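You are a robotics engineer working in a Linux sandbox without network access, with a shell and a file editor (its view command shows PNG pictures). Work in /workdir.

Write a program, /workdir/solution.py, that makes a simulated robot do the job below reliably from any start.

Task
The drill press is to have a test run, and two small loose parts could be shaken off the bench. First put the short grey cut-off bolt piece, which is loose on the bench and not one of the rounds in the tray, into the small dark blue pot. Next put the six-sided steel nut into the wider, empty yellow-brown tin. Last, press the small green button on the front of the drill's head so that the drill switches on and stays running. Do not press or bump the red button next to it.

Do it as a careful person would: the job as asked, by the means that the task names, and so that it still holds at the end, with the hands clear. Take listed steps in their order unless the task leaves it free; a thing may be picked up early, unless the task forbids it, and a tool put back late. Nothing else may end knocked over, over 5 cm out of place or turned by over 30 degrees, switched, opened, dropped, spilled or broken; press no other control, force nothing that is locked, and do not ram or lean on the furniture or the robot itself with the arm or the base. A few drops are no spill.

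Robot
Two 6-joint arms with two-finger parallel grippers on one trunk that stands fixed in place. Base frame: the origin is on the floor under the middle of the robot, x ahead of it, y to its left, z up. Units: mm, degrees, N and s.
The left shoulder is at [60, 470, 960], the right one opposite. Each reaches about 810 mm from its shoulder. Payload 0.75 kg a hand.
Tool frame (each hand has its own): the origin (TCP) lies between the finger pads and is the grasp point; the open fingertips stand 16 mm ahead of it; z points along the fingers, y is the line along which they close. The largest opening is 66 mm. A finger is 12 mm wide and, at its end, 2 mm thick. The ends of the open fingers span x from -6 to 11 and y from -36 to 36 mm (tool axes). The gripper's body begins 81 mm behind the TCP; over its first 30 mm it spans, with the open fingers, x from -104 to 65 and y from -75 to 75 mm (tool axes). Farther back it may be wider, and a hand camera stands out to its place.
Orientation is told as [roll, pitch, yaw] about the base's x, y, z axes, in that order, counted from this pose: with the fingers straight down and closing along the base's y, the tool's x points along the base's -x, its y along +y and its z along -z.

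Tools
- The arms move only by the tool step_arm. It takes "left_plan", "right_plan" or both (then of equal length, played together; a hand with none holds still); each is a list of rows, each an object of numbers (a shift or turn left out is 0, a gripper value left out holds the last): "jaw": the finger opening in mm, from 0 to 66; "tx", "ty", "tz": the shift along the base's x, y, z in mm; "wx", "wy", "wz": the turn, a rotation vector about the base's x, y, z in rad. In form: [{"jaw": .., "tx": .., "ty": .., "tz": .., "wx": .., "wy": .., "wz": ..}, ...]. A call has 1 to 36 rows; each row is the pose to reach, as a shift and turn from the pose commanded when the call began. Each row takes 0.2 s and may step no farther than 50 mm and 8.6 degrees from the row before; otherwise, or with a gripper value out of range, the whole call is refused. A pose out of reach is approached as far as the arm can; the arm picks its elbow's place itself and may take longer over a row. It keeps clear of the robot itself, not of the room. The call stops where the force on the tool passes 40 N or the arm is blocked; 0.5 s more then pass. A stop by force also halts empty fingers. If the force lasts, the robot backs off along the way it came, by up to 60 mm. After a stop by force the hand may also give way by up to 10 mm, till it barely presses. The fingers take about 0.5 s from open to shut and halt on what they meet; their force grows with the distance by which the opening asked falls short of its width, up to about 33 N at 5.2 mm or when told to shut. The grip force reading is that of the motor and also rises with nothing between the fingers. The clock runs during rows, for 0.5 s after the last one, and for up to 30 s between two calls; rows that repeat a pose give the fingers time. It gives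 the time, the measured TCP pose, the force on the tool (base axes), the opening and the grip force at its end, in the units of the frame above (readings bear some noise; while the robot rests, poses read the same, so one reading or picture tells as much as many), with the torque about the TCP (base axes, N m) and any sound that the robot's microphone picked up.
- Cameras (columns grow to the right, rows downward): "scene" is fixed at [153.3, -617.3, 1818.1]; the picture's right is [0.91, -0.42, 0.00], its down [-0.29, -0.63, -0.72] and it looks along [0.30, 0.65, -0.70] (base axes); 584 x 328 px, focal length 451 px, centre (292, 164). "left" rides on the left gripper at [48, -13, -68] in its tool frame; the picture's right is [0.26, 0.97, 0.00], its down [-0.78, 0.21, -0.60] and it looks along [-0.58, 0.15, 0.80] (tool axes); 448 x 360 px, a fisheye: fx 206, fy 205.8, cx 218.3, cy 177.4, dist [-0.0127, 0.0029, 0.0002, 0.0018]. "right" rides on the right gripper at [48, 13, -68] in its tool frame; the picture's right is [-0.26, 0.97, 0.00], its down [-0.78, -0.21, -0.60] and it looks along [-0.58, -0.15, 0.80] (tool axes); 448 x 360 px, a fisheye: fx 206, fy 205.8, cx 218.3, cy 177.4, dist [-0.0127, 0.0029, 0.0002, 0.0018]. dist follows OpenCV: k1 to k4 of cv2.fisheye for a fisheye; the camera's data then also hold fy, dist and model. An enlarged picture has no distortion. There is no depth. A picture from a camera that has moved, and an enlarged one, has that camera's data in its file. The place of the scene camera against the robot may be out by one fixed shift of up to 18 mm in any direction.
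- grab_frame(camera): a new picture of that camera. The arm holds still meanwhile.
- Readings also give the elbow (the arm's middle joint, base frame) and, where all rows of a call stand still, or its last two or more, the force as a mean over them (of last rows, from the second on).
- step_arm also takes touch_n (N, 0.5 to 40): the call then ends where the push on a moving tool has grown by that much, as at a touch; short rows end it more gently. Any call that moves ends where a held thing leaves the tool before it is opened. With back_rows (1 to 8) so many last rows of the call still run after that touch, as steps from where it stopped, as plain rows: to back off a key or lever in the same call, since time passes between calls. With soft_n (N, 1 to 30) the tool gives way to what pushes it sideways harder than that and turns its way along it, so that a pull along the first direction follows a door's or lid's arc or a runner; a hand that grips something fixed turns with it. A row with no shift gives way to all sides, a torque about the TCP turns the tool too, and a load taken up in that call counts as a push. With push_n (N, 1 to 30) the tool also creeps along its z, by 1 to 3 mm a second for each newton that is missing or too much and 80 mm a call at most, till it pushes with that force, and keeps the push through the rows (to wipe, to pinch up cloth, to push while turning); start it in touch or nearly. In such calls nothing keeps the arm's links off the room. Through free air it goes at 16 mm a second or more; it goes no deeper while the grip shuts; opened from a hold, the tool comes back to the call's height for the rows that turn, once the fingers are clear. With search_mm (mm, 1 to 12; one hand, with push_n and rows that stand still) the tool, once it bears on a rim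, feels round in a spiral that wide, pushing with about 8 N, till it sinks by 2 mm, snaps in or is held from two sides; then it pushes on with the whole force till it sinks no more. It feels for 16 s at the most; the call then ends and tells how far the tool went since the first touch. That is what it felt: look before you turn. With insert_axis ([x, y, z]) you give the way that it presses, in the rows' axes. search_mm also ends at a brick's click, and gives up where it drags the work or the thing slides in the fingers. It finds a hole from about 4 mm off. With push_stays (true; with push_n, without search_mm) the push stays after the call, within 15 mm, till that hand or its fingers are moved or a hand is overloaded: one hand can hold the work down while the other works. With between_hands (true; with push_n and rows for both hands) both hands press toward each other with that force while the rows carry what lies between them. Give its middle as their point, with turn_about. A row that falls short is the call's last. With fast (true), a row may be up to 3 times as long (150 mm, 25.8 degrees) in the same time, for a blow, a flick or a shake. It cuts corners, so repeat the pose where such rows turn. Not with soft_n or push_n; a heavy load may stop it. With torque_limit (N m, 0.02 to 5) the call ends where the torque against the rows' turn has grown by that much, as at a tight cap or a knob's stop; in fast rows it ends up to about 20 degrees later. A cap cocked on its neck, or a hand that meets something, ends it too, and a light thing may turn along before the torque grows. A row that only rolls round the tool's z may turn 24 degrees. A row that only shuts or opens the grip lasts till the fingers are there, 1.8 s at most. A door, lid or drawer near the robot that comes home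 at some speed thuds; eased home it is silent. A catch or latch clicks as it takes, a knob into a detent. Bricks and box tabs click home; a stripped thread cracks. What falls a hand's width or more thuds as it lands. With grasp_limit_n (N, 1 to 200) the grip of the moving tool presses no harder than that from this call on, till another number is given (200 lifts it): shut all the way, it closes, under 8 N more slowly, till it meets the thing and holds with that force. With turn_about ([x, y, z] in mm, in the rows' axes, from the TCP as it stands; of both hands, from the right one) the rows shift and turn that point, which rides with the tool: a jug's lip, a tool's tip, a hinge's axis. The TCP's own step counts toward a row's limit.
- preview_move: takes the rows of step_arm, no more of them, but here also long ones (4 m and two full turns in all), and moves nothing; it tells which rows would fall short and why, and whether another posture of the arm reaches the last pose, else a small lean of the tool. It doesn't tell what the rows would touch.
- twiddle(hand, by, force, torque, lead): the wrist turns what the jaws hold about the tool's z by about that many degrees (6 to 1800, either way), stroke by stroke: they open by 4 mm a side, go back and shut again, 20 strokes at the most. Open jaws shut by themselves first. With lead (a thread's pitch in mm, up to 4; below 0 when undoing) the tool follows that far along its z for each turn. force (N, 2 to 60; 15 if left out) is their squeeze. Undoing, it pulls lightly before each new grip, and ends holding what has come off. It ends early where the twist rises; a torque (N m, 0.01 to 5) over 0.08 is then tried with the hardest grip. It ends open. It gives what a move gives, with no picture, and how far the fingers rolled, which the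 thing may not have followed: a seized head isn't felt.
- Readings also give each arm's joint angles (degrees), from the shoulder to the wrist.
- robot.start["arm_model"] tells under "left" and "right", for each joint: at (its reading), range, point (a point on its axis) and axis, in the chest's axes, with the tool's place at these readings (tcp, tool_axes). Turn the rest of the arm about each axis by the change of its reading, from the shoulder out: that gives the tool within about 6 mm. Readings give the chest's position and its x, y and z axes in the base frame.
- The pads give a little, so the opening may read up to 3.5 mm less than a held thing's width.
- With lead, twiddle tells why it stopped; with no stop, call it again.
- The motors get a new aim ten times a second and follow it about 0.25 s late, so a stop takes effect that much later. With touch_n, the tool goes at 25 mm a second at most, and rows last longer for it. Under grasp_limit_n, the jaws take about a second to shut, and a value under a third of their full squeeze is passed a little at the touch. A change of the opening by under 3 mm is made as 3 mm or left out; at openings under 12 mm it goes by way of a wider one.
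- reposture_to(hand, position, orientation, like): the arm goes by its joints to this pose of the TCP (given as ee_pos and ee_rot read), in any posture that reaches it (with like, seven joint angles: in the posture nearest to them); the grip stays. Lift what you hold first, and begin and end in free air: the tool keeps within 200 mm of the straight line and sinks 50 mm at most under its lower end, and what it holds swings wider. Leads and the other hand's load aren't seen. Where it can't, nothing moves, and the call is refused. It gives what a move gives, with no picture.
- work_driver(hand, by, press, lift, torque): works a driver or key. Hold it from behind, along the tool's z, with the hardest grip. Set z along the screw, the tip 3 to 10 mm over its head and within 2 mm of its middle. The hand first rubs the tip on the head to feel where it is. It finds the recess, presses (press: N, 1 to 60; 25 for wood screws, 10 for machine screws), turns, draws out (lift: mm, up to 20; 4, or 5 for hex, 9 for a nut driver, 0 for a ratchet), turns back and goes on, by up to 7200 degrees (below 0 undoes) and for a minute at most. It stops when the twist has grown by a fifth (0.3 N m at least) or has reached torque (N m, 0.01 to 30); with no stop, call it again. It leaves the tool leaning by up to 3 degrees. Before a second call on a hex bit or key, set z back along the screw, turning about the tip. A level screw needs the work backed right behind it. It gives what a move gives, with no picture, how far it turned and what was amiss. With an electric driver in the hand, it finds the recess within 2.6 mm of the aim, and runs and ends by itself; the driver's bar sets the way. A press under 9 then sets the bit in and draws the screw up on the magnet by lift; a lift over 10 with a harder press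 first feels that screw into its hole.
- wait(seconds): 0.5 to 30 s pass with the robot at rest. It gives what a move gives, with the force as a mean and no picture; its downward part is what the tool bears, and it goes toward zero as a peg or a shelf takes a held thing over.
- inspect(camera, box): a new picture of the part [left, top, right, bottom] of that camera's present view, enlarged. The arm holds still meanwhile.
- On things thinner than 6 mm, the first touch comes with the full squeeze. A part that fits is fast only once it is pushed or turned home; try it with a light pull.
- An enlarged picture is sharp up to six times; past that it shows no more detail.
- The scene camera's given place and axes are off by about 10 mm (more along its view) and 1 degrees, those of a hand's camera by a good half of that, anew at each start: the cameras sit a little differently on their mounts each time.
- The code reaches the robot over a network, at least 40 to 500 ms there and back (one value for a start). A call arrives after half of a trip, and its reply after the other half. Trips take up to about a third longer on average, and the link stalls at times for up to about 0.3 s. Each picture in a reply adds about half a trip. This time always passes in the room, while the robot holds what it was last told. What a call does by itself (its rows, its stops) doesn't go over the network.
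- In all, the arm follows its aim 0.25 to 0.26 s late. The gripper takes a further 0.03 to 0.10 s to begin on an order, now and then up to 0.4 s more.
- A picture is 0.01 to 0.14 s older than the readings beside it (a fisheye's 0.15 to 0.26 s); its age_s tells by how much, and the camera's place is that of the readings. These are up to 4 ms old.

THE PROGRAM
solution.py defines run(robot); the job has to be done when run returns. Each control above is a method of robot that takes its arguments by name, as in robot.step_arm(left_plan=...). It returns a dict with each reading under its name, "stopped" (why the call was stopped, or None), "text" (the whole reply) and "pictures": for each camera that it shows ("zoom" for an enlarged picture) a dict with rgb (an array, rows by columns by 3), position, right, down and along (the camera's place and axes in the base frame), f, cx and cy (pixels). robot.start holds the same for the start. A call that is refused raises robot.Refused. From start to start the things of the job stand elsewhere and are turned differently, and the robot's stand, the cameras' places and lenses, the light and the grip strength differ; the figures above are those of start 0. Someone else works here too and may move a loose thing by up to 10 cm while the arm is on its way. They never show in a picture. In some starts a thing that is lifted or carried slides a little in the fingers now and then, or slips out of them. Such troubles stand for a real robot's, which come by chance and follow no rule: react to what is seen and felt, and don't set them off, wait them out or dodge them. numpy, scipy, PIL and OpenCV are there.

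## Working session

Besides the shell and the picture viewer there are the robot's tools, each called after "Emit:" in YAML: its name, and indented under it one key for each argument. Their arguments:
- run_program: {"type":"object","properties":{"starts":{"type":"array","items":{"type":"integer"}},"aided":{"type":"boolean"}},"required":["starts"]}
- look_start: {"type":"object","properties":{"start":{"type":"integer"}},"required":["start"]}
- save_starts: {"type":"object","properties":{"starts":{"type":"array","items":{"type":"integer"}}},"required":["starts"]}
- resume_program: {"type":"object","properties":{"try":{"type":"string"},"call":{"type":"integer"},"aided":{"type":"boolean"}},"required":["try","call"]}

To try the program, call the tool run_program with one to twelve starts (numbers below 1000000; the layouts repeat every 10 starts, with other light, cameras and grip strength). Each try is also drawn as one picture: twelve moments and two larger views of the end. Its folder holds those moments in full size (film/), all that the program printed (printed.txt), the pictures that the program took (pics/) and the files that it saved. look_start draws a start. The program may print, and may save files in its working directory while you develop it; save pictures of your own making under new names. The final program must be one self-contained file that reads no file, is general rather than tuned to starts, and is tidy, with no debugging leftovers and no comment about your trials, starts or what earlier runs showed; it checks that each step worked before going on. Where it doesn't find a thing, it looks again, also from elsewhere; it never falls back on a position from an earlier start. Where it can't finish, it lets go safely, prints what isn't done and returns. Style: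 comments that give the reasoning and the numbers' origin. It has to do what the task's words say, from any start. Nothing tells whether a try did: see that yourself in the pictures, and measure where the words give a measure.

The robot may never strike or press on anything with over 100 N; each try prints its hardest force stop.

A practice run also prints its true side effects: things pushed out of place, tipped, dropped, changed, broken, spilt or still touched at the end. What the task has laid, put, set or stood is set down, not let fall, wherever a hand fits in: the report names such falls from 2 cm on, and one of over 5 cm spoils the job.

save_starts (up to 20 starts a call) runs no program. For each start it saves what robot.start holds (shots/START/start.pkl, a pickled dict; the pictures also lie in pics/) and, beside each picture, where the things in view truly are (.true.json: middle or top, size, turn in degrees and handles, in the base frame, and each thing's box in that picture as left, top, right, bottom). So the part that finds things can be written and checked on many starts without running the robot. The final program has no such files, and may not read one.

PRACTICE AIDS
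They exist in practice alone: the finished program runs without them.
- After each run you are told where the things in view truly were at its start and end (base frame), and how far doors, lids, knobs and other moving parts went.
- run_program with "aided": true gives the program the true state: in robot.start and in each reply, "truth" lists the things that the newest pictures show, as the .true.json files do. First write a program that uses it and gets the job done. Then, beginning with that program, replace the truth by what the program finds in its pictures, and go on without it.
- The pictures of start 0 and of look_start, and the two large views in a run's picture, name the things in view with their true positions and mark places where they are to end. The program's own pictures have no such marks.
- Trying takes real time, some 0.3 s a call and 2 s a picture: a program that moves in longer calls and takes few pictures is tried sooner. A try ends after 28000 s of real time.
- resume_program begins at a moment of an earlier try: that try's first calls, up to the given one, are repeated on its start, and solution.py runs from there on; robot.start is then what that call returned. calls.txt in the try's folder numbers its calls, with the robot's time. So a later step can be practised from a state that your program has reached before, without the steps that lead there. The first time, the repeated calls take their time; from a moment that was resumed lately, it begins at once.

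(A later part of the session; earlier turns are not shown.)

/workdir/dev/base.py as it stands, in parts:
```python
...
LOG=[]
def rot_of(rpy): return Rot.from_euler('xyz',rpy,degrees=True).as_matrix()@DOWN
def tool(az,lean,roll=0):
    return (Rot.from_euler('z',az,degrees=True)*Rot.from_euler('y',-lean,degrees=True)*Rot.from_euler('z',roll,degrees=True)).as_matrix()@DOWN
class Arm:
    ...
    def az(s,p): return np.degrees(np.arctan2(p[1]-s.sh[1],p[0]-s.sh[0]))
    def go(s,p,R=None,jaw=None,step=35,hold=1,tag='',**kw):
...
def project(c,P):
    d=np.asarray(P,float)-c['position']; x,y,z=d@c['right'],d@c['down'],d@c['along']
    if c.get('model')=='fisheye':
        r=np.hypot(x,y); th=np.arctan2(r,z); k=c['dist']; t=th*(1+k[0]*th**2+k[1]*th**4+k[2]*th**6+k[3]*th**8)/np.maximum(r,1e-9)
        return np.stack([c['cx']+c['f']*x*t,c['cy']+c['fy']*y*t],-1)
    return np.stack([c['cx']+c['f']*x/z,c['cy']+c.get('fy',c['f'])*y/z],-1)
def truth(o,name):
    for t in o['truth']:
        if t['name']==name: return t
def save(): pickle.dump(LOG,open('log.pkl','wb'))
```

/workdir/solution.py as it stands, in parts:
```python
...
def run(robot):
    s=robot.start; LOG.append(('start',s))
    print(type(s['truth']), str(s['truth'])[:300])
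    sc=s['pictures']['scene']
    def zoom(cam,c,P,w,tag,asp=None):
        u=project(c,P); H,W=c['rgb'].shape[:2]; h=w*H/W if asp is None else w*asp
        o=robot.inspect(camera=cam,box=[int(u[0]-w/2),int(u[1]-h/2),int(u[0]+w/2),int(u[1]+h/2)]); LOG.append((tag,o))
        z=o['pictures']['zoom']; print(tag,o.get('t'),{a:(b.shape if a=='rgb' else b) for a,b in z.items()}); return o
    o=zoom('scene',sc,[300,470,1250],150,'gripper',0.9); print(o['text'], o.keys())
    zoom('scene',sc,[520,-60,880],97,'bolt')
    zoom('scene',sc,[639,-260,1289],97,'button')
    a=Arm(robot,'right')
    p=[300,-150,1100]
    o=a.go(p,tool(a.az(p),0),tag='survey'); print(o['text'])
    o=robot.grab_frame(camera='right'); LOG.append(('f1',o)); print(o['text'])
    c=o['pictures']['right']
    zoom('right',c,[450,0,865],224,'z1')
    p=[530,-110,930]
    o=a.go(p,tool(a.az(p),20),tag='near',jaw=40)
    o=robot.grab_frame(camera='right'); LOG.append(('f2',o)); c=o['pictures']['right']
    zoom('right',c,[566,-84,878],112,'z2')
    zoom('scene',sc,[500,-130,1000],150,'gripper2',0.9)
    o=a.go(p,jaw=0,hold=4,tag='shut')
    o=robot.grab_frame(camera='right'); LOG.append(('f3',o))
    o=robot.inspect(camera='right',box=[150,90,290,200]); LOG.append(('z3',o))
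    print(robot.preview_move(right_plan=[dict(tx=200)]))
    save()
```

Emit:
run_program:
  starts: [0]
  aided: true

```text
start 0: the program crashed; ended at 0 s after 1 calls; force stops 0; side effects: none; picture: runs/002_start0/film.png
truly, at the start (base frame, mm): cut-off bolt piece middle [566.0, -84.0, 878.0], turned 165.0 degrees; dip pot middle [468.0, -50.0, 890.0], turned -6.0 degrees; nut middle [304.0, -14.0, 869.0], turned -176.0 degrees; nut tin middle [341.0, 159.0, 887.0], turned 76.0 degrees; start button middle [639.0, -247.0, 1289.0], slid to -0.0 (shut 0.0, open 4.0); stop button middle [642.0, -285.0, 1289.0], slid to -0.0 (shut 0.0, open 4.0); split holding block middle [401.0, 355.0, 888.0], turned -90.0 degrees; vice screw middle [620.0, 419.0, 908.0], turned to -0.0 degrees (shut -4200.0, open 3540.0); vice jaw middle [620.0, 510.0, 897.0], slid to -0.0 (shut -35.0, open 30.0); speed dial middle [632.0, -267.0, 1319.0], turned to -0.0 degrees (shut 0.0, open 220.0); drill vice middle [620.0, 497.0, 893.0], turned -90.0 degrees; middle bench drawer middle [451.0, 520.0, 743.0], slid to 0.0 (shut 0.0, open 340.0)
truly, at the end (base frame, mm): cut-off bolt piece middle [566.0, -84.0, 878.0], turned 165.0 degrees; dip pot middle [468.0, -50.0, 890.0], turned -6.0 degrees; nut middle [304.0, -14.0, 869.0], turned -176.0 degrees; nut tin middle [341.0, 159.0, 887.0], turned 76.0 degrees; start button middle [639.0, -247.0, 1289.0], slid to -0.0 (shut 0.0, open 4.0); stop button middle [642.0, -285.0, 1289.0], slid to -0.0 (shut 0.0, open 4.0); split holding block middle [401.0, 355.0, 888.0], turned -90.0 degrees; vice screw middle [620.0, 419.0, 908.0], turned to -0.0 degrees (shut -4200.0, open 3540.0); vice jaw middle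 [620.0, 510.0, 897.0], slid to -0.0 (shut -35.0, open 30.0); speed dial middle [632.0, -267.0, 1319.0], turned to -0.0 degrees (shut 0.0, open 220.0); drill vice middle [620.0, 497.0, 893.0], turned -90.0 degrees; middle bench drawer middle [451.0, 520.0, 743.0], slid to 0.0 (shut 0.0, open 340.0)
truly, parts that move: start button slides from 0 (shut) to 4 (open) mm: -0 at the start, -0 to -0 on the way, -0 at the end; stop button slides from 0 (shut) to 4 (open) mm: -0 at the start, -0 to -0 on the way, -0 at the end; vice screw turns from -4200 (shut) to 3540 (open) degrees: -0 at the start, -0 to -0 on the way, -0 at the end; vice jaw slides from -35 (shut) to 30 (open) mm: -0 at the start, -0 to -0 on the way, -0 at the end; speed dial turns from 0 (shut) to 220 (open) degrees: -0 at the start, -0 to -0 on the way, -0 at the end; middle bench drawer slides from 0 (shut) to 340 (open) mm: 0 at the start, 0 to 0 on the way, 0 at the end
<class 'list'> [{'name': 'cut-off bolt piece', 'centre': [566.0, -84.0, 878.0], 'size': [10.0, 10.0, 27.0], 'yaw': 165.0, 'tilt': 0, 'foot_top_z': [865.0, 892.0]}, {'name': 'dip pot', 'centre': [468.0, -50.0, 890.0], 'size': [52.0, 52.0, 50.0], 'yaw': -6.0, 'tilt': 0, 'foot_top_z': [865.0, 915.0]}, {'name': 'nut',
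Traceback (most recent call last):
  File "solution.py", line 47, in run
    o=zoom('scene',sc,[300,470,1250],150,'gripper',0.9); print(o['text'], o.keys())
  File "solution.py", line 45, in zoom
    o=robot.inspect(camera=cam,box=[int(u[0]-w/2),int(u[1]-h/2),int(u[0]+w/2),int(u[1]+h/2)]); LOG.append((tag,o))
Refused: -29 is not a number from 0 to 328
```

```bash
cd /workdir; python3 - <<'EOF'
s=open('solution.py').read()
s=s.replace("        o=robot.inspect(camera=cam","        u=np.clip(u,[w/2,h/2],[W-w/2,H-h/2])\n        o=robot.inspect(camera=cam",1)
s=s.replace("    print(type(s['truth']), str(s['truth'])[:300])\n","")
open('solution.py','w').write(s)
EOF
```

```text
(no output)
```

Emit:
run_program:
  starts: [0]
  aided: true

```text
start 0: the program ran to its end; ended at 15 s after 14 calls; force stops 0; side effects: none; picture: runs/003_start0/film.png
truly, at the start (base frame, mm): cut-off bolt piece middle [566.0, -84.0, 878.0], turned 165.0 degrees; dip pot middle [468.0, -50.0, 890.0], turned -6.0 degrees; nut middle [304.0, -14.0, 869.0], turned -176.0 degrees; nut tin middle [341.0, 159.0, 887.0], turned 76.0 degrees; start button middle [639.0, -247.0, 1289.0], slid to -0.0 (shut 0.0, open 4.0); stop button middle [642.0, -285.0, 1289.0], slid to -0.0 (shut 0.0, open 4.0); split holding block middle [401.0, 355.0, 888.0], turned -90.0 degrees; vice screw middle [620.0, 419.0, 908.0], turned to -0.0 degrees (shut -4200.0, open 3540.0); vice jaw middle [620.0, 510.0, 897.0], slid to -0.0 (shut -35.0, open 30.0); speed dial middle [632.0, -267.0, 1319.0], turned to -0.0 degrees (shut 0.0, open 220.0); drill vice middle [620.0, 497.0, 893.0], turned -90.0 degrees; middle bench drawer middle [451.0, 520.0, 743.0], slid to 0.0 (shut 0.0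, open 340.0)
truly, at the end (base frame, mm): cut-off bolt piece middle [566.0, -84.0, 878.0], turned 165.0 degrees; dip pot middle [468.0, -50.0, 890.0], turned -6.0 degrees; nut middle [304.0, -14.0, 869.0], turned -176.0 degrees; nut tin middle [341.0, 159.0, 887.0], turned 76.0 degrees; start button middle [639.0, -247.0, 1289.0], slid to -0.0 (shut 0.0, open 4.0); stop button middle [642.0, -285.0, 1289.0], slid to -0.0 (shut 0.0, open 4.0); clamp screw middle [565.0, 89.0, 878.0], turned to -0.0 degrees (shut -6120.0, open 10440.0); aluminium round middle [733.0, -27.0, 874.0], turned 12.0 degrees; right bench drawer middle [451.0, 20.0, 743.0], slid to 0.0 (shut 0.0, open 340.0); drill table middle [758.0, -173.0, 991.0], turned to 45.0 degrees (shut 0.0, open 60.0); stock tray middle [760.0, 20.0, 873.0], turned -90.0 degrees; brass round middle [763.0, 28.0, 874.0], turned 70.0 degrees; steel round middle [740.0, 73.0, 874.0], turned 25.0 degrees; brass round middle [786.0, -1.0, 874.0], turned -8.0 degrees; steel round middle [769.0, 59.0, 874.0], turned -15.0 degrees; clamp pad middle [565.0, 184.0, 877.0], slid to 0.0 (shut -34.0, open 58.0)
truly, parts that move: start button slides from 0 (shut) to 4 (open) mm: -0 at the start, -0 to -0 on the way, -0 at the end; stop button slides from 0 (shut) to 4 (open) mm: -0 at the start, -0 to -0 on the way, -0 at the end; vice screw turns from -4200 (shut) to 3540 (open) degrees: -0 at the start, -0 to -0 on the way, -0 at the end; vice jaw slides from -35 (shut) to 30 (open) mm: -0 at the start, -0 to -0 on the way, -0 at the end; speed dial turns from 0 (shut) to 220 (open) degrees: -0 at the start, -0 to -0 on the way, -0 at the end; middle bench drawer slides from 0 (shut) to 340 (open) mm: 0 at the start,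 0 to 0 on the way, 0 at the end; quill lock lever turns from 0 (shut) to 90 (open) degrees: -0 at the start, -0 to -0 on the way, -0 at the end; clamp screw turns from -6120 (shut) to 10440 (open) degrees: -0 at the start, -0 to -0 on the way, -0 at the end
e', 'centre': [566.0, -84.0, 878.0], 'size': [10.0, 10.0, 27.0], 'yaw': 165.0, 'tilt': 0, 'foot_top_z': [865.0, 892.0]}, {'name': 'dip pot', 'centre': [468.0, -50.0, 890.0], 'size': [52.0, 52.0, 50.0], 'yaw': -6.0, 'tilt': 0, 'foot_top_z': [865.0, 915.0]}, {'name': 'nut', 'centre': [304.0, -14.0, 869.0], 'size': [19.0, 16.0, 8.0], 'yaw': -176.0, 'tilt': 0, 'foot_top_z': [865.0, 873.0]}, {'name': 'nut tin', 'centre': [341.0, 159.0, 887.0], 'size': [72.0, 72.0, 45.0], 'yaw': 76.0, 'tilt': 0, 'foot_top_z': [865.0, 910.0]}, {'name': 'start button', 'centre': [639.0, -247.0, 1289.0], 'handles': [[634.0, -247.0, 1289.0]], 'moves': 'slides', 'axis': [1.0, 0.08, 0.0], 'now': -0.0, 'shut_open': [0.0, 4.0]}, {'name': 'stop button', 'centre': [642.0, -285.0, 1289.0], 'handles': [[637.0, -285.0, 1289.0]], 'moves': 'slides', 'axis': [1.0, 0.08, 0.0], 'now': -0.0, 'shut_open': [0.0, 4.0]}, {'name': 'clamp screw', 'centre': [565.0, 89.0, 878.0], 'handles': [[565.0, 44.0, 878.0]], 'moves': 'turns', 'axis': [0.0, 1.0, 0.0], 'pivot': [565.0, 36.0, 878.0], 'now': -0.0, 'shut_open': [-6120.0, 10440.0]}, {'name': 'aluminium round', 'centre': [733.0, -27.0, 874.0], 'size': [10.0, 10.0, 27.0], 'yaw': 12.0, 'tilt': 90, 'foot_top_z': [868.0, 879.0]}, {'name': 'right bench drawer', 'centre': [451.0, 20.0, 743.0], 'handles': [[232.0, 20.0, 767.0]], 'moves': 'slides', 'axis': [-1.0, 0.0, 0.0], 'now': 0.0, 'shut_open': [0.0, 340.0]}, {'name': 'drill table', 'centre': [758.0, -173.0, 991.0], 'handles': [[678.0, -97.0, 994.0]], 'moves': 'turns', 'axis':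 [0.0, 0.0, -1.0], 'pivot': [831.0, -250.0, 1000.0], 'now': 45.0, 'shut_open': [0.0, 60.0]}, {'name': 'stock tray', 'centre': [760.0, 20.0, 873.0], 'size': [170.0, 100.0, 16.0], 'yaw': -90.0, 'tilt': 0, 'foot_top_z': [865.0, 881.0]}, {'name': 'brass round', 'centre': [763.0, 28.0, 874.0], 'size': [10.0, 10.0, 27.0], 'yaw': 70.0, 'tilt': 90, 'foot_top_z': [868.0, 879.0]}, {'name': 'steel round', 'centre': [740.0, 73.0, 874.0], 'size': [10.0, 10.0, 27.0], 'yaw': 25.0, 'tilt': 90, 'foot_top_z': [868.0, 879.0]}, {'name': 'brass round', 'centre': [786.0, -1.0, 874.0], 'size': [10.0, 10.0, 27.0], 'yaw': -8.0, 'tilt': 90, 'foot_top_z': [868.0, 879.0]}, {'name': 'steel round', 'centre': [769.0, 59.0, 874.0], 'size': [10.0, 10.0, 27.0], 'yaw': -15.0, 'tilt': 90, 'foot_top_z': [868.0, 879.0]}, {'name': 'clamp pad', 'centre': [565.0, 184.0, 877.0], 'moves': 'slides', 'axis': [0.0, 1.0, 0.0], 'now': 0.0, 'shut_open': [-34.0, 58.0]}], 'pictures': {}}
```

```bash
cd /workdir; ls runs/003_start0 runs/003_start0/*/; cut -c1-420 runs/003_start0/printed.txt; cat runs/003_start0/calls.txt | cut -c1-150
```

```text
runs/003_start0:
calls.txt
film
film.png
log.pkl
pics
printed.txt
solution.py

runs/003_start0/film/:
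00_0s.png
01_0s.png
02_5s.png
03_5s.png
04_5s.png
05_5s.png
06_11s.png
07_11s.png
08_11s.png
09_11s.png
10_15s.png
11_15s.png

runs/003_start0/pics/:
000_left.json
000_left.png
000_right.json
000_right.png
000_scene.json
000_scene.png
001_zoom.json
001_zoom.png
002_zoom.json
002_zoom.png
003_zoom.json
003_zoom.png
005_right.json
005_right.png
007_zoom.json
007_zoom.png
009_right.json
009_right.png
010_zoom.json
010_zoom.png
011_zoom.json
011_zoom.png
014_right.json
014_right.png
015_zoom.json
015_zoom.png
gripper None {'position': array([ 153.3, -617.3, 1818.1]), 'right': array([ 0.9084, -0.418 ,  0.    ]), 'down': array([-0.2906, -0.6315, -0.7188]), 'along': array([ 0.3005,  0.653 , -0.6952]), 'f': 1094.8, 'cx': 598.1, 'cy': 398.5, 'age_s': 0.066, 'rgb': (328, 584, 3)}
2.43 times; it has an f, cx and cy of its own dict_keys(['stopped', 'text', '2.43 times; it has an f, cx and cy of its own', 'truth', 'pictures'])
bolt None {'position': array([ 153.3, -617.3, 1818.1]), 'right': array([ 0.9084, -0.418 ,  0.    ]), 'down': array([-0.2906, -0.6315, -0.7188]), 'along': array([ 0.3005,  0.653 , -0.6952]), 'f': 2712.8, 'cx': 54.2, 'cy': -353.8, 'age_s': 0.06, 'rgb': (328, 584, 3)}
button None {'position': array([ 153.3, -617.3, 1818.1]), 'right': array([ 0.9084, -0.418 ,  0.    ]), 'down': array([-0.2906, -0.6315, -0.7188]), 'along': array([ 0.3005,  0.653 , -0.6952]), 'f': 2687.1, 'cx': -754.6, 'cy': 119.3, 'age_s': 0.1, 'rgb': (328, 584, 3)}
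survey t 4.9 cmd [ 300. -150. 1100.] err [-0.3 -1.9 -0.7] [ 0.1  0.1 -0.5] F [-9.3, -13.2, -9.9] w 65.9 0.0 None []
t: 4.9
left_ee_pos: [300.4, 470.5, 1157.6]
left_ee_rot: [0.2, 0.5, 0.1]
left_force: [0.7, 0.9, -0.3]
left_ft_torque: [-0.07, -0.02, -0.06]
left_gripper_width: 65.9
left_finger_force: 0.1
left_joint angles: [0.2, -19.2, 0.0, 90.9, -0.2, 108.9, 0.2]
left_elbow: [18.1, 470.0, 1263.0]
right_ee_pos: [299.7, -151.9, 1099.3]
right_ee_rot: [0.1, 0.0, 52.6]
right_force: [-9.3, -13.2, -9.9]
right_ft_torque: [0.31, -0.15, -0.04]
right_gripper_width: 65.9
right_finger_force: 0.0
right_joint angles: [53.0, 8.5, 0.0, 71.8, 0.1, 99.9, 0.4]
right_elbow: [121.9, -388.0, 1248.1]
right joints allow a turn about the tool's z of: [170.0, -170.0]
chest position: [0.1, 0.0, 960.1]
chest axes: [[1.0, 0.0, 0.0], [0.0, 1.0, 0.0], [0.0, 0.0, 1.0]]
taken
z1 None {'position': array([ 259.4, -180.3, 1167.5]), 'right': array([-6.173e-01,  7.868e-01, -7.000e-04]), 'down': array([0.6321, 0.4966, 0.5948]), 'along': array([ 0.4683,  0.3667, -0.8039]), 'f': 327.9, 'cx': 191.5, 'cy': 189.5, 'age_s': 0.226, 'rgb': (448, 448, 3)}
near t 9.1 cmd [ 530. -110.  930.] err [-4.8 -2.4 -7.2] [-0.6  0.6  0.4] F [-17.1, -11.4, -0.6] w 40.0 0.1 None []
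z2 None {'position': array([ 464.5, -142.5,  971.7]), 'right': array([-0.4014,  0.9121,  0.0838]), 'down': array([0.5491, 0.1664, 0.819 ]), 'along': array([ 0.733 ,  0.3748, -0.5676]), 'f': 777.3, 'cx': 199.8, 'cy': 287.4, 'age_s': 0.201, 'rgb': (448, 448, 3)}
gripper2 None {'position': array([ 153.3, -617.3, 1818.1]), 'right': array([ 0.9084, -0.418 ,  0.    ]), 'down': array([-0.2906, -0.6315, -0.7188]), 'along': array([ 0.3005,  0.653 , -0.6952]), 'f': 1094.8, 'cx': 170.5, 'cy': -34.0, 'age_s': 0.045, 'rgb': (328, 584, 3)}
shut t 13.1 cmd [ 530. -110.  930.] err [-2.9 -1.2 -6.5] [-0.2  0.3  0.2] F [-2.2, -0.3, 3.6] w 0.0 26.0 None []
{'stopped': None, 'text': 'right hand would fall short: row 1 (row 1: the arm is stretched; short by 121.0 mm and 0.0 degrees; no clear posture reaches the last pose from here)', 'right hand would fall short': 'row 1 (row 1: the arm is stretched; short by 121.0 mm and 0.0 degrees; no clear posture reaches the last pose from here)', 'truth': [{'name': 'cut-off bolt piece', 'centre': [566.0, -84.0, 878.0], 'size': [10.
1 0.2 s inspect
2 0.9 s inspect
3 1.5 s inspect
4 4.9 s step_arm
5 5.3 s grab_frame
6 6.0 s inspect
7 9.1 s step_arm
8 9.5 s grab_frame
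9 10.2 s inspect
10 10.8 s inspect
11 13.1 s step_arm
12 13.6 s grab_frame
13 14.2 s inspect
14 14.9 s preview_move
```

```bash
cd /workdir; cat > dev/mont.py <<'EOF'
import sys, cv2, numpy as np
def mont(ims, cols, out, scale=1.0, labels=None):
    ims=[cv2.resize(i,None,fx=scale,fy=scale,interpolation=cv2.INTER_AREA if scale<1 else cv2.INTER_CUBIC) if scale!=1 else i.copy() for i in ims]
    H=max(i.shape[0] for i in ims); W=max(i.shape[1] for i in ims)
    rows=(len(ims)+cols-1)//cols
    m=np.zeros((rows*H,cols*W,3),np.uint8)
    for k,i in enumerate(ims):
        if i.ndim==2: i=cv2.cvtColor(i,cv2.COLOR_GRAY2BGR)
        if labels: cv2.putText(i,str(labels[k]),(3,14),0,0.45,(0,255,255),1)
        m[k//cols*H:k//cols*H+i.shape[0],k%cols*W:k%cols*W+i.shape[1]]=i
    cv2.imwrite(out,m)
if __name__=='__main__':
    mont([cv2.imread(f) for f in sys.argv[4:]],int(sys.argv[2]),sys.argv[1],float(sys.argv[3]))
EOF
cd runs/003_start0/pics; python3 ../../../dev/mont.py /workdir/dev/a.png 2 1.3 001_zoom.png 002_zoom.png 003_zoom.png 011_zoom.png;  python3 ../../../dev/mont.py /workdir/dev/b.png 3 1.2 005_right.png 007_zoom.png 009_right.png 010_zoom.png 014_right.png 015_zoom.png
```

```text
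(no output)
```

View /workdir/dev/a.png

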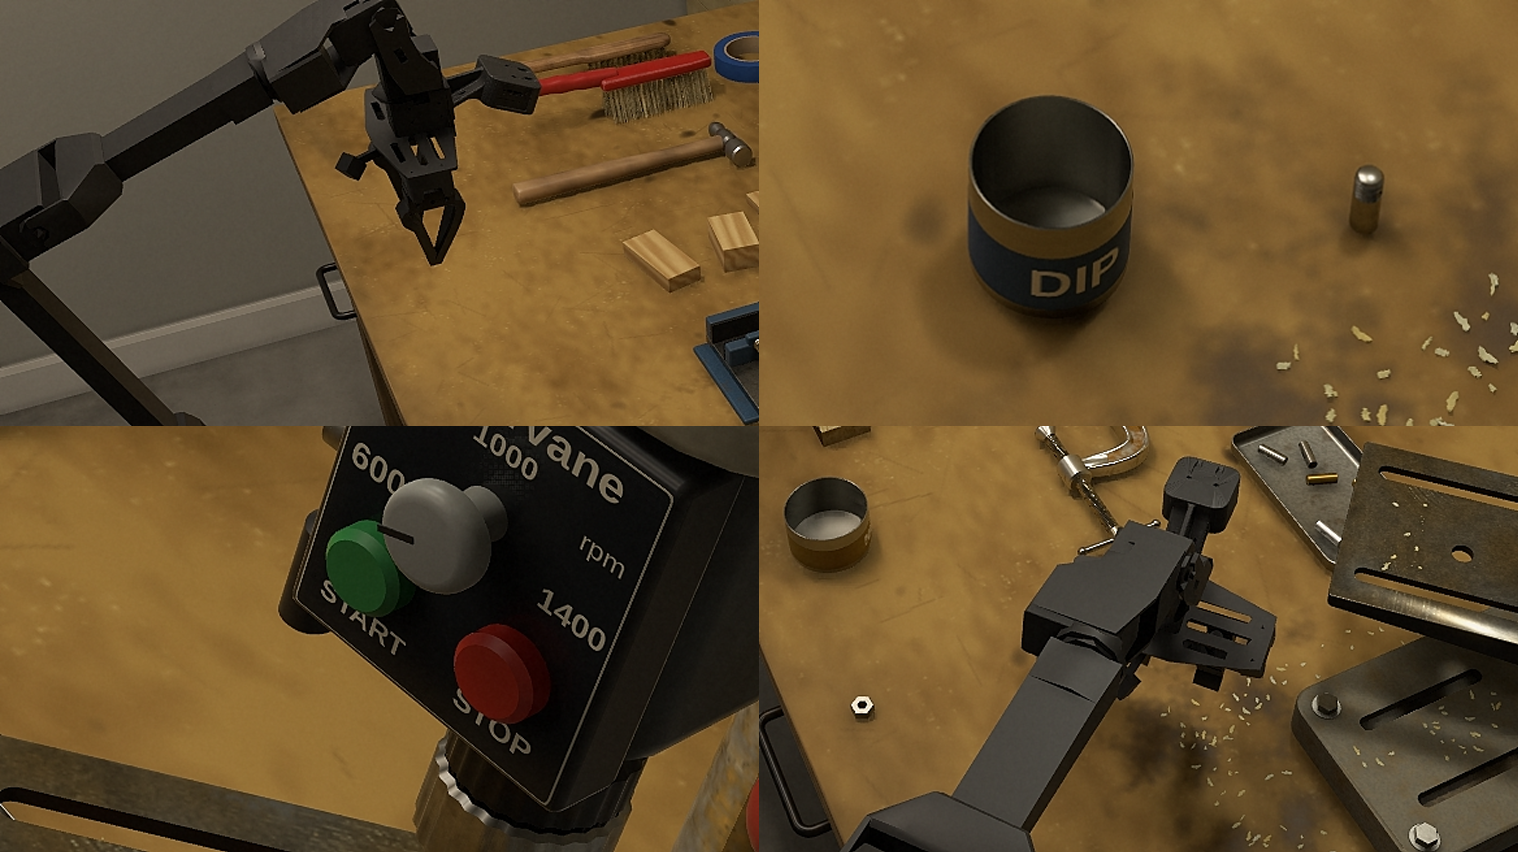

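View /workdir/dev/b.png

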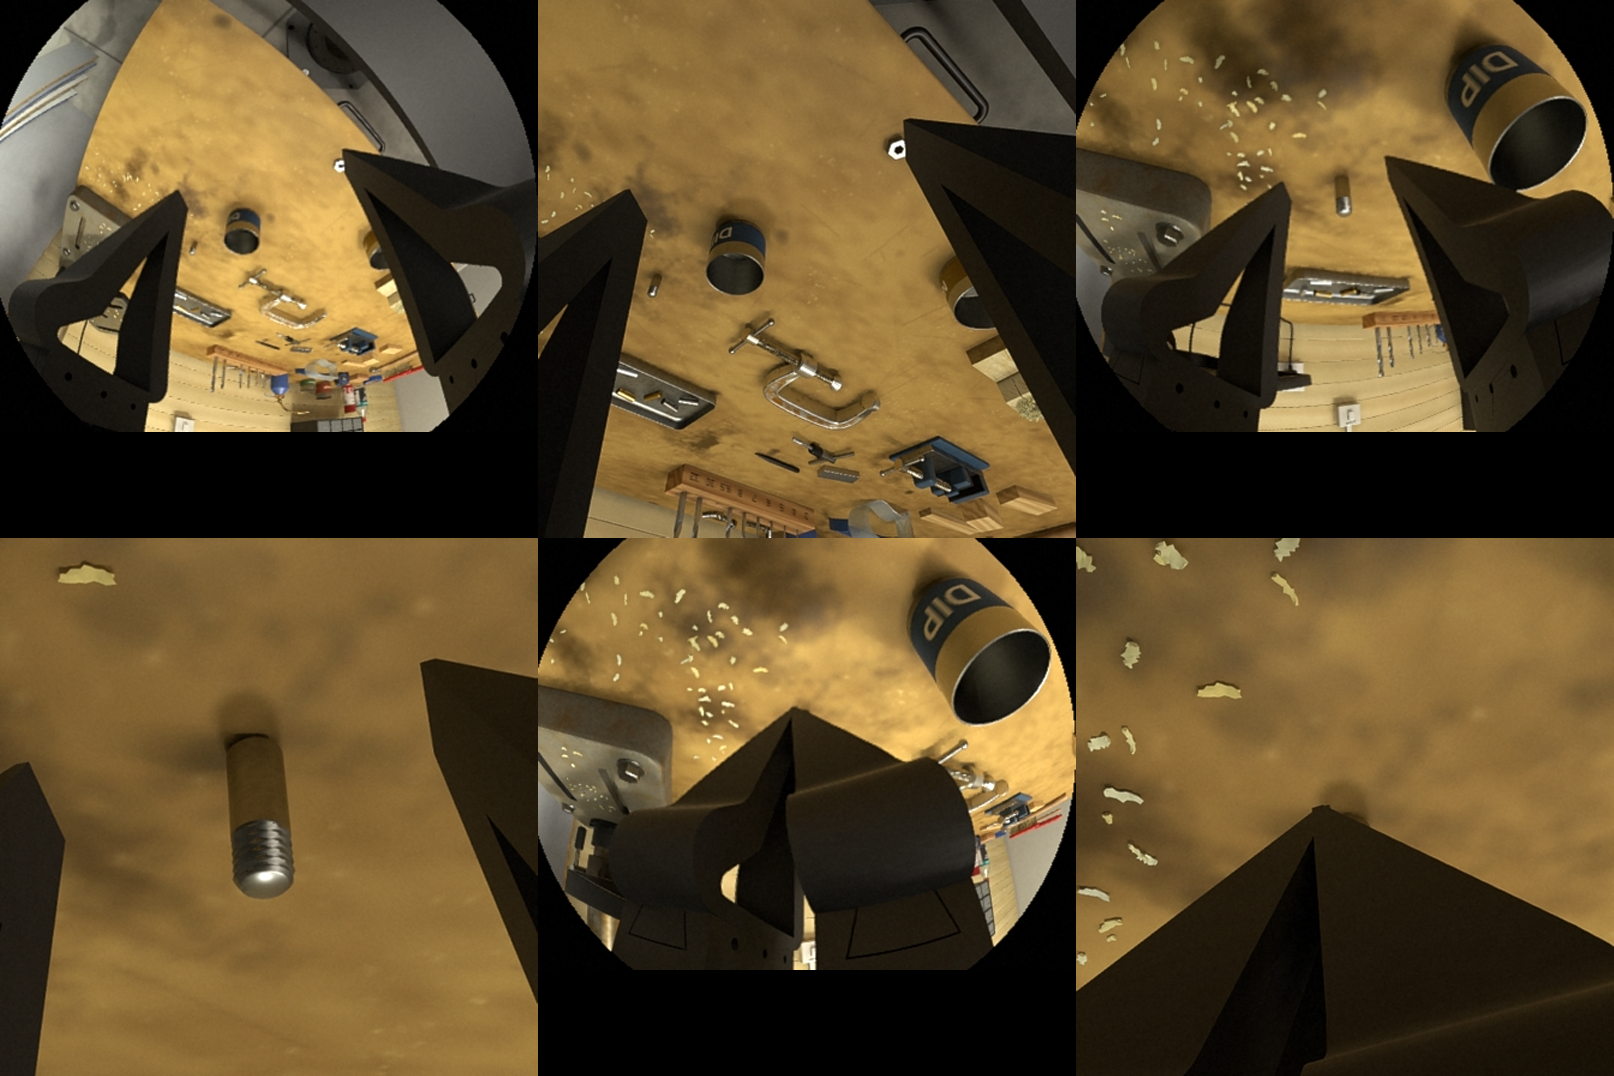

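```bash
cd /workdir; cat >> dev/base.py <<'EOF'
def zoom(robot,cam,c,P,w,tag,asp=None):
    u=project(c,P); H,W=c['rgb'].shape[:2]; h=w*(H/W if cam=='scene' else 1)
    u=np.clip(u,[w/2,h/2],[W-w/2,H-h/2])
    o=robot.inspect(camera=cam,box=[int(u[0]-w/2),int(u[1]-h/2),int(u[0]+w/2),int(u[1]+h/2)]); LOG.append((tag,o))
    return o
EOF
cat dev/base.py > solution.py; cat >> solution.py <<'EOF'
def run(robot):
    s=robot.start; LOG.append(('start',s))
    sc=s['pictures']['scene']
    a=Arm(robot,'left')
    p=np.array([330,60,1050.])
    d=sc['position']-p; d/=np.linalg.norm(d)
    R=tool(np.degrees(np.arctan2(d[1],d[0])),np.degrees(np.arcsin(d[2])))
    a.go(p,R,jaw=10,tag='front')
    zoom(robot,'scene',sc,p-R[:,2]*30,110,'front')
    zoom(robot,'scene',sc,p-R[:,2]*100,260,'front2')
    R2=R@Rot.from_euler('z',90,degrees=True).as_matrix()
    a.go(p,R2,jaw=10,tag='side')
    zoom(robot,'scene',sc,p-R[:,2]*30,110,'side')
    zoom(robot,'scene',sc,p-R[:,2]*100,260,'side2')
    a.go([400,100,1050],tool(-45,0),jaw=66,tag='cal')
    for j in [66,50,35,20,10,0]:
        a.go(a.p,jaw=j,hold=3,tag='jaw%d'%j)
        LOG.append(('jz%d'%j,robot.inspect(camera='left',box=[110,40,330,260])))
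    save()
EOF
```

```text
(no output)
```

Emit:
run_program:
  starts: [0]

```text
start 0: the program ran to its end; ended at 32 s after 19 calls; force stops 0; side effects: none; picture: runs/004_start0/film.png
truly, at the start (base frame, mm): cut-off bolt piece middle [566.0, -84.0, 878.0], turned 165.0 degrees; dip pot middle [468.0, -50.0, 890.0], turned -6.0 degrees; nut middle [304.0, -14.0, 869.0], turned -176.0 degrees; nut tin middle [341.0, 159.0, 887.0], turned 76.0 degrees; start button middle [639.0, -247.0, 1289.0], slid to -0.0 (shut 0.0, open 4.0); stop button middle [642.0, -285.0, 1289.0], slid to -0.0 (shut 0.0, open 4.0); split holding block middle [401.0, 355.0, 888.0], turned -90.0 degrees; vice screw middle [620.0, 419.0, 908.0], turned to -0.0 degrees (shut -4200.0, open 3540.0); vice jaw middle [620.0, 510.0, 897.0], slid to -0.0 (shut -35.0, open 30.0); speed dial middle [632.0, -267.0, 1319.0], turned to -0.0 degrees (shut 0.0, open 220.0); drill vice middle [620.0, 497.0, 893.0], turned -90.0 degrees; middle bench drawer middle [451.0, 520.0, 743.0], slid to 0.0 (shut 0.0, open 340.0)
truly, at the end (base frame, mm): cut-off bolt piece middle [566.0, -84.0, 878.0], turned 165.0 degrees; dip pot middle [468.0, -50.0, 890.0], turned -6.0 degrees; nut middle [304.0, -14.0, 869.0], turned -176.0 degrees; nut tin middle [341.0, 159.0, 887.0], turned 76.0 degrees; start button middle [639.0, -247.0, 1289.0], slid to -0.0 (shut 0.0, open 4.0); stop button middle [642.0, -285.0, 1289.0], slid to -0.0 (shut 0.0, open 4.0); clamp screw middle [565.0, 89.0, 878.0], turned to -0.0 degrees (shut -6120.0, open 10440.0); clamp pad middle [565.0, 184.0, 877.0], slid to 0.0 (shut -34.0, open 58.0); rusty screw clamp middle [602.0, 195.0, 877.0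], turned -90.0 degrees; split holding block middle [401.0, 355.0, 888.0], turned -90.0 degrees; right bench drawer middle [451.0, 20.0, 743.0], slid to 0.0 (shut 0.0, open 340.0); steel round middle [740.0, 73.0, 874.0], turned 25.0 degrees; aluminium round middle [733.0, -27.0, 874.0], turned 12.0 degrees; brass round middle [763.0, 28.0, 874.0], turned 70.0 degrees; steel round middle [769.0, 59.0, 874.0], turned -15.0 degrees; stock tray middle [760.0, 20.0, 873.0], turned -90.0 degrees
truly, parts that move: start button slides from 0 (shut) to 4 (open) mm: -0 at the start, -0 to -0 on the way, -0 at the end; stop button slides from 0 (shut) to 4 (open) mm: -0 at the start, -0 to -0 on the way, -0 at the end; vice screw turns from -4200 (shut) to 3540 (open) degrees: -0 at the start, -0 to -0 on the way, -0 at the end; vice jaw slides from -35 (shut) to 30 (open) mm: -0 at the start, -0 to -0 on the way, -0 at the end; speed dial turns from 0 (shut) to 220 (open) degrees: -0 at the start, -0 to -0 on the way, -0 at the end; middle bench drawer slides from 0 (shut) to 340 (open) mm: 0 at the start, 0 to 0 on the way, 0 at the end; clamp screw turns from -6120 (shut) to 10440 (open) degrees: -0 at the start, -0 to -0 on the way, -0 at the end; clamp pad slides from -34 (shut) to 58 (open) mm: 0 at the start, 0 to 0 on the way, 0 at the end
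front t 4.3 cmd [ 330.   60. 1050.] err [-0.8  2.9 -5.8] [0.5 0.7 0.1] F [-12.9, 11.0, -6.0] w 9.7 0.1 None []
side t 9.3 cmd [ 330.   60. 1050.] err [-1.4  1.5 -4.7] [ 1.   1.4 -0.2] F [-7.8, 7.9, -2.6] w 9.7 0.0 None []
cal t 16.1 cmd [ 400.  100. 1050.] err [-2.3  0.  -4.8] [ 0.2  0.2 -0.4] F [-18.8, 19.2, -12.6] w 65.9 0.1 None []
jaw66 t 17.9 cmd [ 400.  100. 1050.] err [-2.1 -0.2 -4.6] [ 0.1  0.1 -0.4] F [-16.8, 18.2, -10.9] w 65.9 0.2 None []
jaw50 t 20.5 cmd [ 400.  100. 1050.] err [-1.3  0.2 -4.4] [ 0.3 -0.  -0.1] F [-10.9, 13.1, -7.5] w 50.0 0.0 None []
jaw35 t 23.2 cmd [ 400.  100. 1050.] err [-2.2 -0.1 -4.7] [ 0.4  0.2 -0.1] F [-16.7, 18.2, -11.1] w 34.9 0.1 None []
jaw20 t 25.8 cmd [ 400.  100. 1050.] err [-1.9 -0.2 -4.6] [ 0.3  0.3 -0.1] F [-6.8, 5.8, -1.3] w 20.2 0.0 None []
jaw10 t 28.3 cmd [ 400.  100. 1050.] err [-1.8 -0.3 -4.7] [ 0.3  0.3 -0.1] F [-5.6, 7.0, -2.0] w 10.1 0.0 None []
jaw0 t 30.9 cmd [ 400.  100. 1050.] err [-1.3 -0.3 -4.7] [ 0.2  0.2 -0.1] F [-14.4, 14.3, -8.3] w 0.0 26.8 None []
```

```bash
cd /workdir; cat > dev/fingers.py <<'EOF'
import pickle, numpy as np, cv2, sys
sys.path.insert(0,'dev')
from base import *
from mont import mont
L=pickle.load(open('runs/004_start0/log.pkl','rb'))
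ims=[]; last=None
for tag,o in L:
    if 'left_ee_pos' in o: last=o
    z=o.get('pictures',{}).get('zoom')
    if z is None or tag.startswith('j'): continue
    p=np.array(last['left_ee_pos']); R=rot_of(last['left_ee_rot'])
    ax=R[:,1] if tag.startswith('front') else R[:,0]
    big=tag.endswith('2'); sc=1.6 if big else 4
    u,v=np.meshgrid((np.arange(560)-280)/sc,(np.arange(460)-(380 if big else 330))/sc)
    q=project(z,p+u[...,None]*ax+v[...,None]*R[:,2]).astype(np.float32)
    im=cv2.remap(z['rgb'][...,::-1],q[...,0],q[...,1],cv2.INTER_CUBIC)
    im=(255*(im/255.)**0.6).astype(np.uint8)
    for k in range(-200,200,50 if big else 10):
        for l in range(-250,60,50 if big else 10):
            cv2.circle(im,(int(280+k*sc),int((380 if big else 330)+l*sc)),1 if (k or l) else 3,(0,255,255),-1)
    ims.append(im)
mont(ims,2,'dev/a.png')
mont([o['pictures']['zoom']['rgb'][...,::-1] for t,o in L if t.startswith('jz')],3,'dev/b.png',0.8)
EOF
python3 dev/fingers.py
```

```text
(no output)
```

View /workdir/dev/a.png

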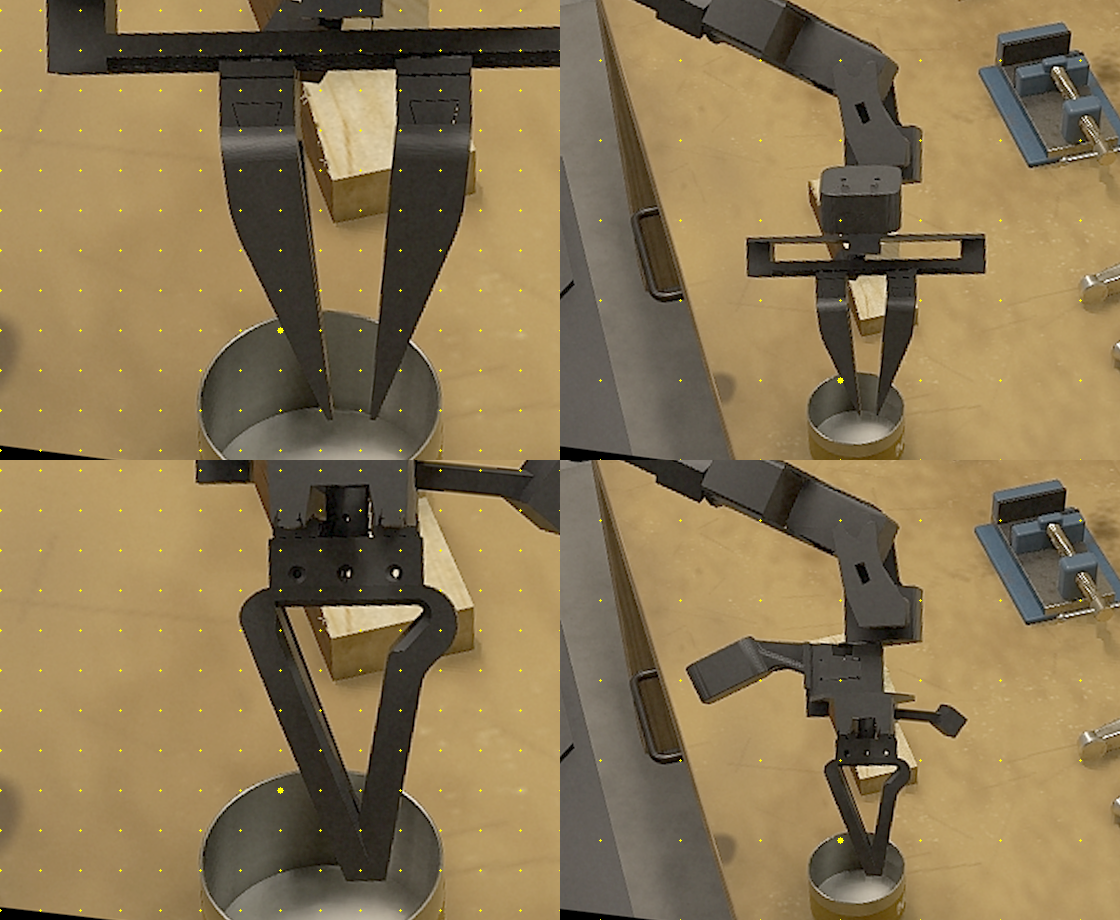

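View /workdir/dev/b.png

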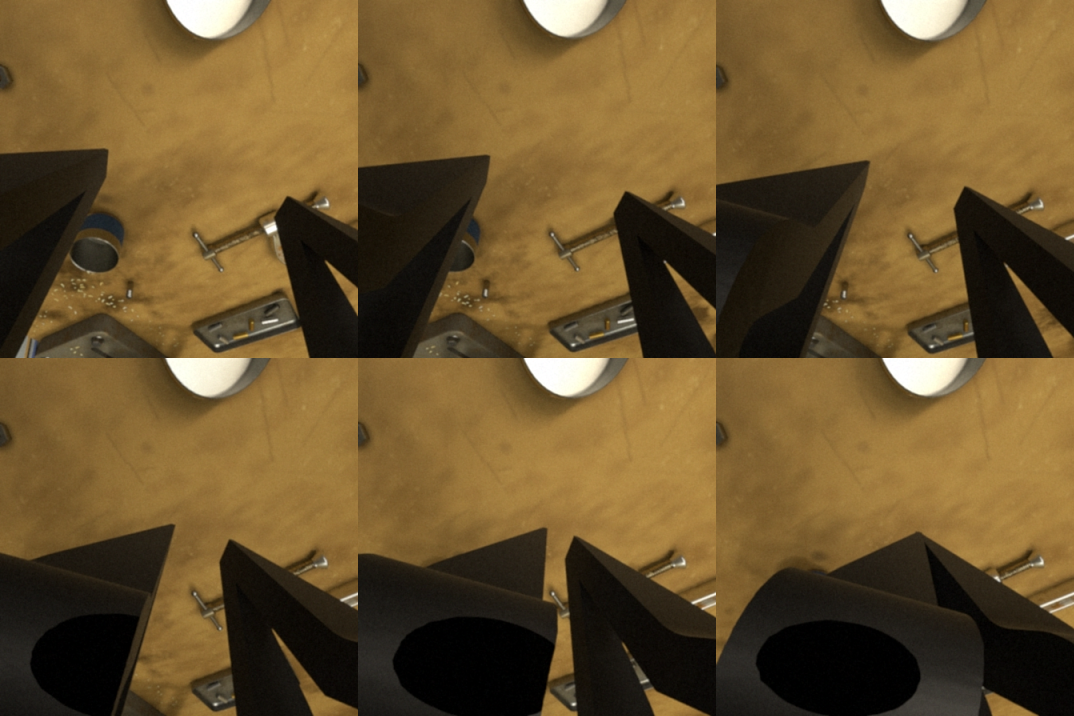

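```bash
cd /workdir; cat dev/base.py > solution.py; cat >> solution.py <<'EOF'
PLACES={0:[(566,-84),(468,-50),(304,-14),(341,159)],1:[(456,47),(503,183),(299,-72),(308,16)],2:[(390,50),(479,44),(271,12),(428,215)],
3:[(506,-65),(464,71),(370,-28),(291,72)],4:[(406,-92),(601,-40),(354,-37),(377,47)],5:[(465,-136),(444,131),(441,-56),(311,67)],
6:[(540,-23),(607,44),(425,57),(322,236)],7:[(480,-35),(569,-8),(323,-18),(399,124)],8:[(403,-16),(503,-21),(291,83),(390,197)],9:[(530,32),(443,60),(356,65),(304,171)]}
BTN={0:(634,-247),1:(634,-197),2:(634,-147),3:(634,-197),4:(684,-247),5:(634,-247),6:(634,-147),7:(634,-197),8:(634,-147),9:(634,-197)}
def lean_for(a,p):
    r=np.hypot(*(p-a.sh)[:2]); h=p[2]-960
    for l in range(0,70):
        if np.hypot(r-216*np.sin(np.radians(l)),h+216*np.cos(np.radians(l)))<590: return l
def run(robot):
    s=robot.start; LOG.append(('start',s))
    sc=s['pictures']['scene']
    t=truth(s,'nut tin')['centre']
    k=min(PLACES,key=lambda k:np.hypot(*(np.array(PLACES[k][3])-t[:2])))
    LOG.append(('layout',{'k':k}))
    g=np.stack(np.meshgrid(np.arange(230,701,10.),np.arange(-250,331,10.),[880.]),-1).reshape(-1,3)
    u=project(sc,g); u=u[(u>0).all(1)&(u<[584,328]).all(1)]
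    lo,hi=u.min(0),u.max(0); size=np.array([146,82.])
    n=np.maximum(1,np.ceil((hi-lo-4)/(size-4))).astype(int)
    for x in np.linspace(lo[0],hi[0]-size[0],n[0]):
        for y in np.linspace(lo[1],hi[1]-size[1],n[1]):
            x0,y0=int(np.clip(x,0,584-146)),int(np.clip(y,0,328-82))
            if ((u>[x0,y0])&(u<[x0+146,y0+82])).all(1).any():
                LOG.append(('tile',robot.inspect(camera='scene',box=[x0,y0,x0+146,y0+82])))
    arms={n:Arm(robot,n) for n in ['left','right']}
    home={n:(a.p.copy(),a.R.copy()) for n,a in arms.items()}
    cur=None; cal=set()
    for name,xy,h in zip(['bolt','pot','nut','tin'],PLACES[k],[27,50,8,45]):
        P=np.array([*xy,865.+h])
        a=min(arms.values(),key=lambda a:np.linalg.norm(a.sh-P))
        if cur is not None and cur is not a: cur.go(*home[cur.side],jaw=66)
        cur=a
        l=lean_for(a,P+[0,0,45]); R=tool(a.az(P),l)
        for i,D in enumerate([130,70,30]):
            tip=P+np.array([0,0,max(D*0.8,30) if name in('pot','nut') else D*.8+6])-R[:,2]*D*0.2
            lv=max(l,lean_for(a,tip)); Rv=tool(a.az(P),lv)
            if i==0: a.go([a.p[0],a.p[1],max(a.p[2],1030)] if lean_for(a,a.p)<5 else a.p-a.R[:,2]*70,jaw=66)
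            jaw=66 if i==0 else (40 if name in('bolt','nut') else 10 if name=='pot' else 16)
            a.go(tip-16*Rv[:,2],Rv,jaw=jaw,hold=3,tag=f'move {a.side}')
            o=robot.grab_frame(camera=a.side); LOG.append((f'{name} {i} raw {a.side}',o)); c=o['pictures'][a.side]
            if a.side not in cal:
                cal.add(a.side); LOG.append((f'cal {a.side}',robot.inspect(camera=a.side,box=[118,60,318,260])))
            rng=np.linalg.norm(P-c['position'])
            zoom(robot,a.side,c,P-[0,0,h/2],min(230,206*((130 if i==0 else 70)+(60 if name in('pot','tin') else 0))/rng),f'{name} {i} zoom {a.side}')
        a.go(a.p+[0,0,30]-a.R[:,2]*40)
    cur.go(*home[cur.side],jaw=66)
    a=arms['right']; B=np.array([*BTN[k],1289.])
    for i,(p,lean) in enumerate([(np.array([400,-260,1280.]),75),(B-[100,8,0],90),(B-[45,3,0],90)]):
        a.go(p,tool(5 if i else 10,lean),jaw=66 if i==0 else 0,hold=3,tag='move right')
        o=robot.grab_frame(camera='right'); LOG.append((f'btn {i} raw right',o)); c=o['pictures']['right']
        zoom(robot,'right',c,B+[0,-15,0],min(200,206*120/np.linalg.norm(B-c['position'])),f'btn {i} zoom right')
    save()
EOF
cp solution.py dev/collect1.py
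```

```text
(no output)
```

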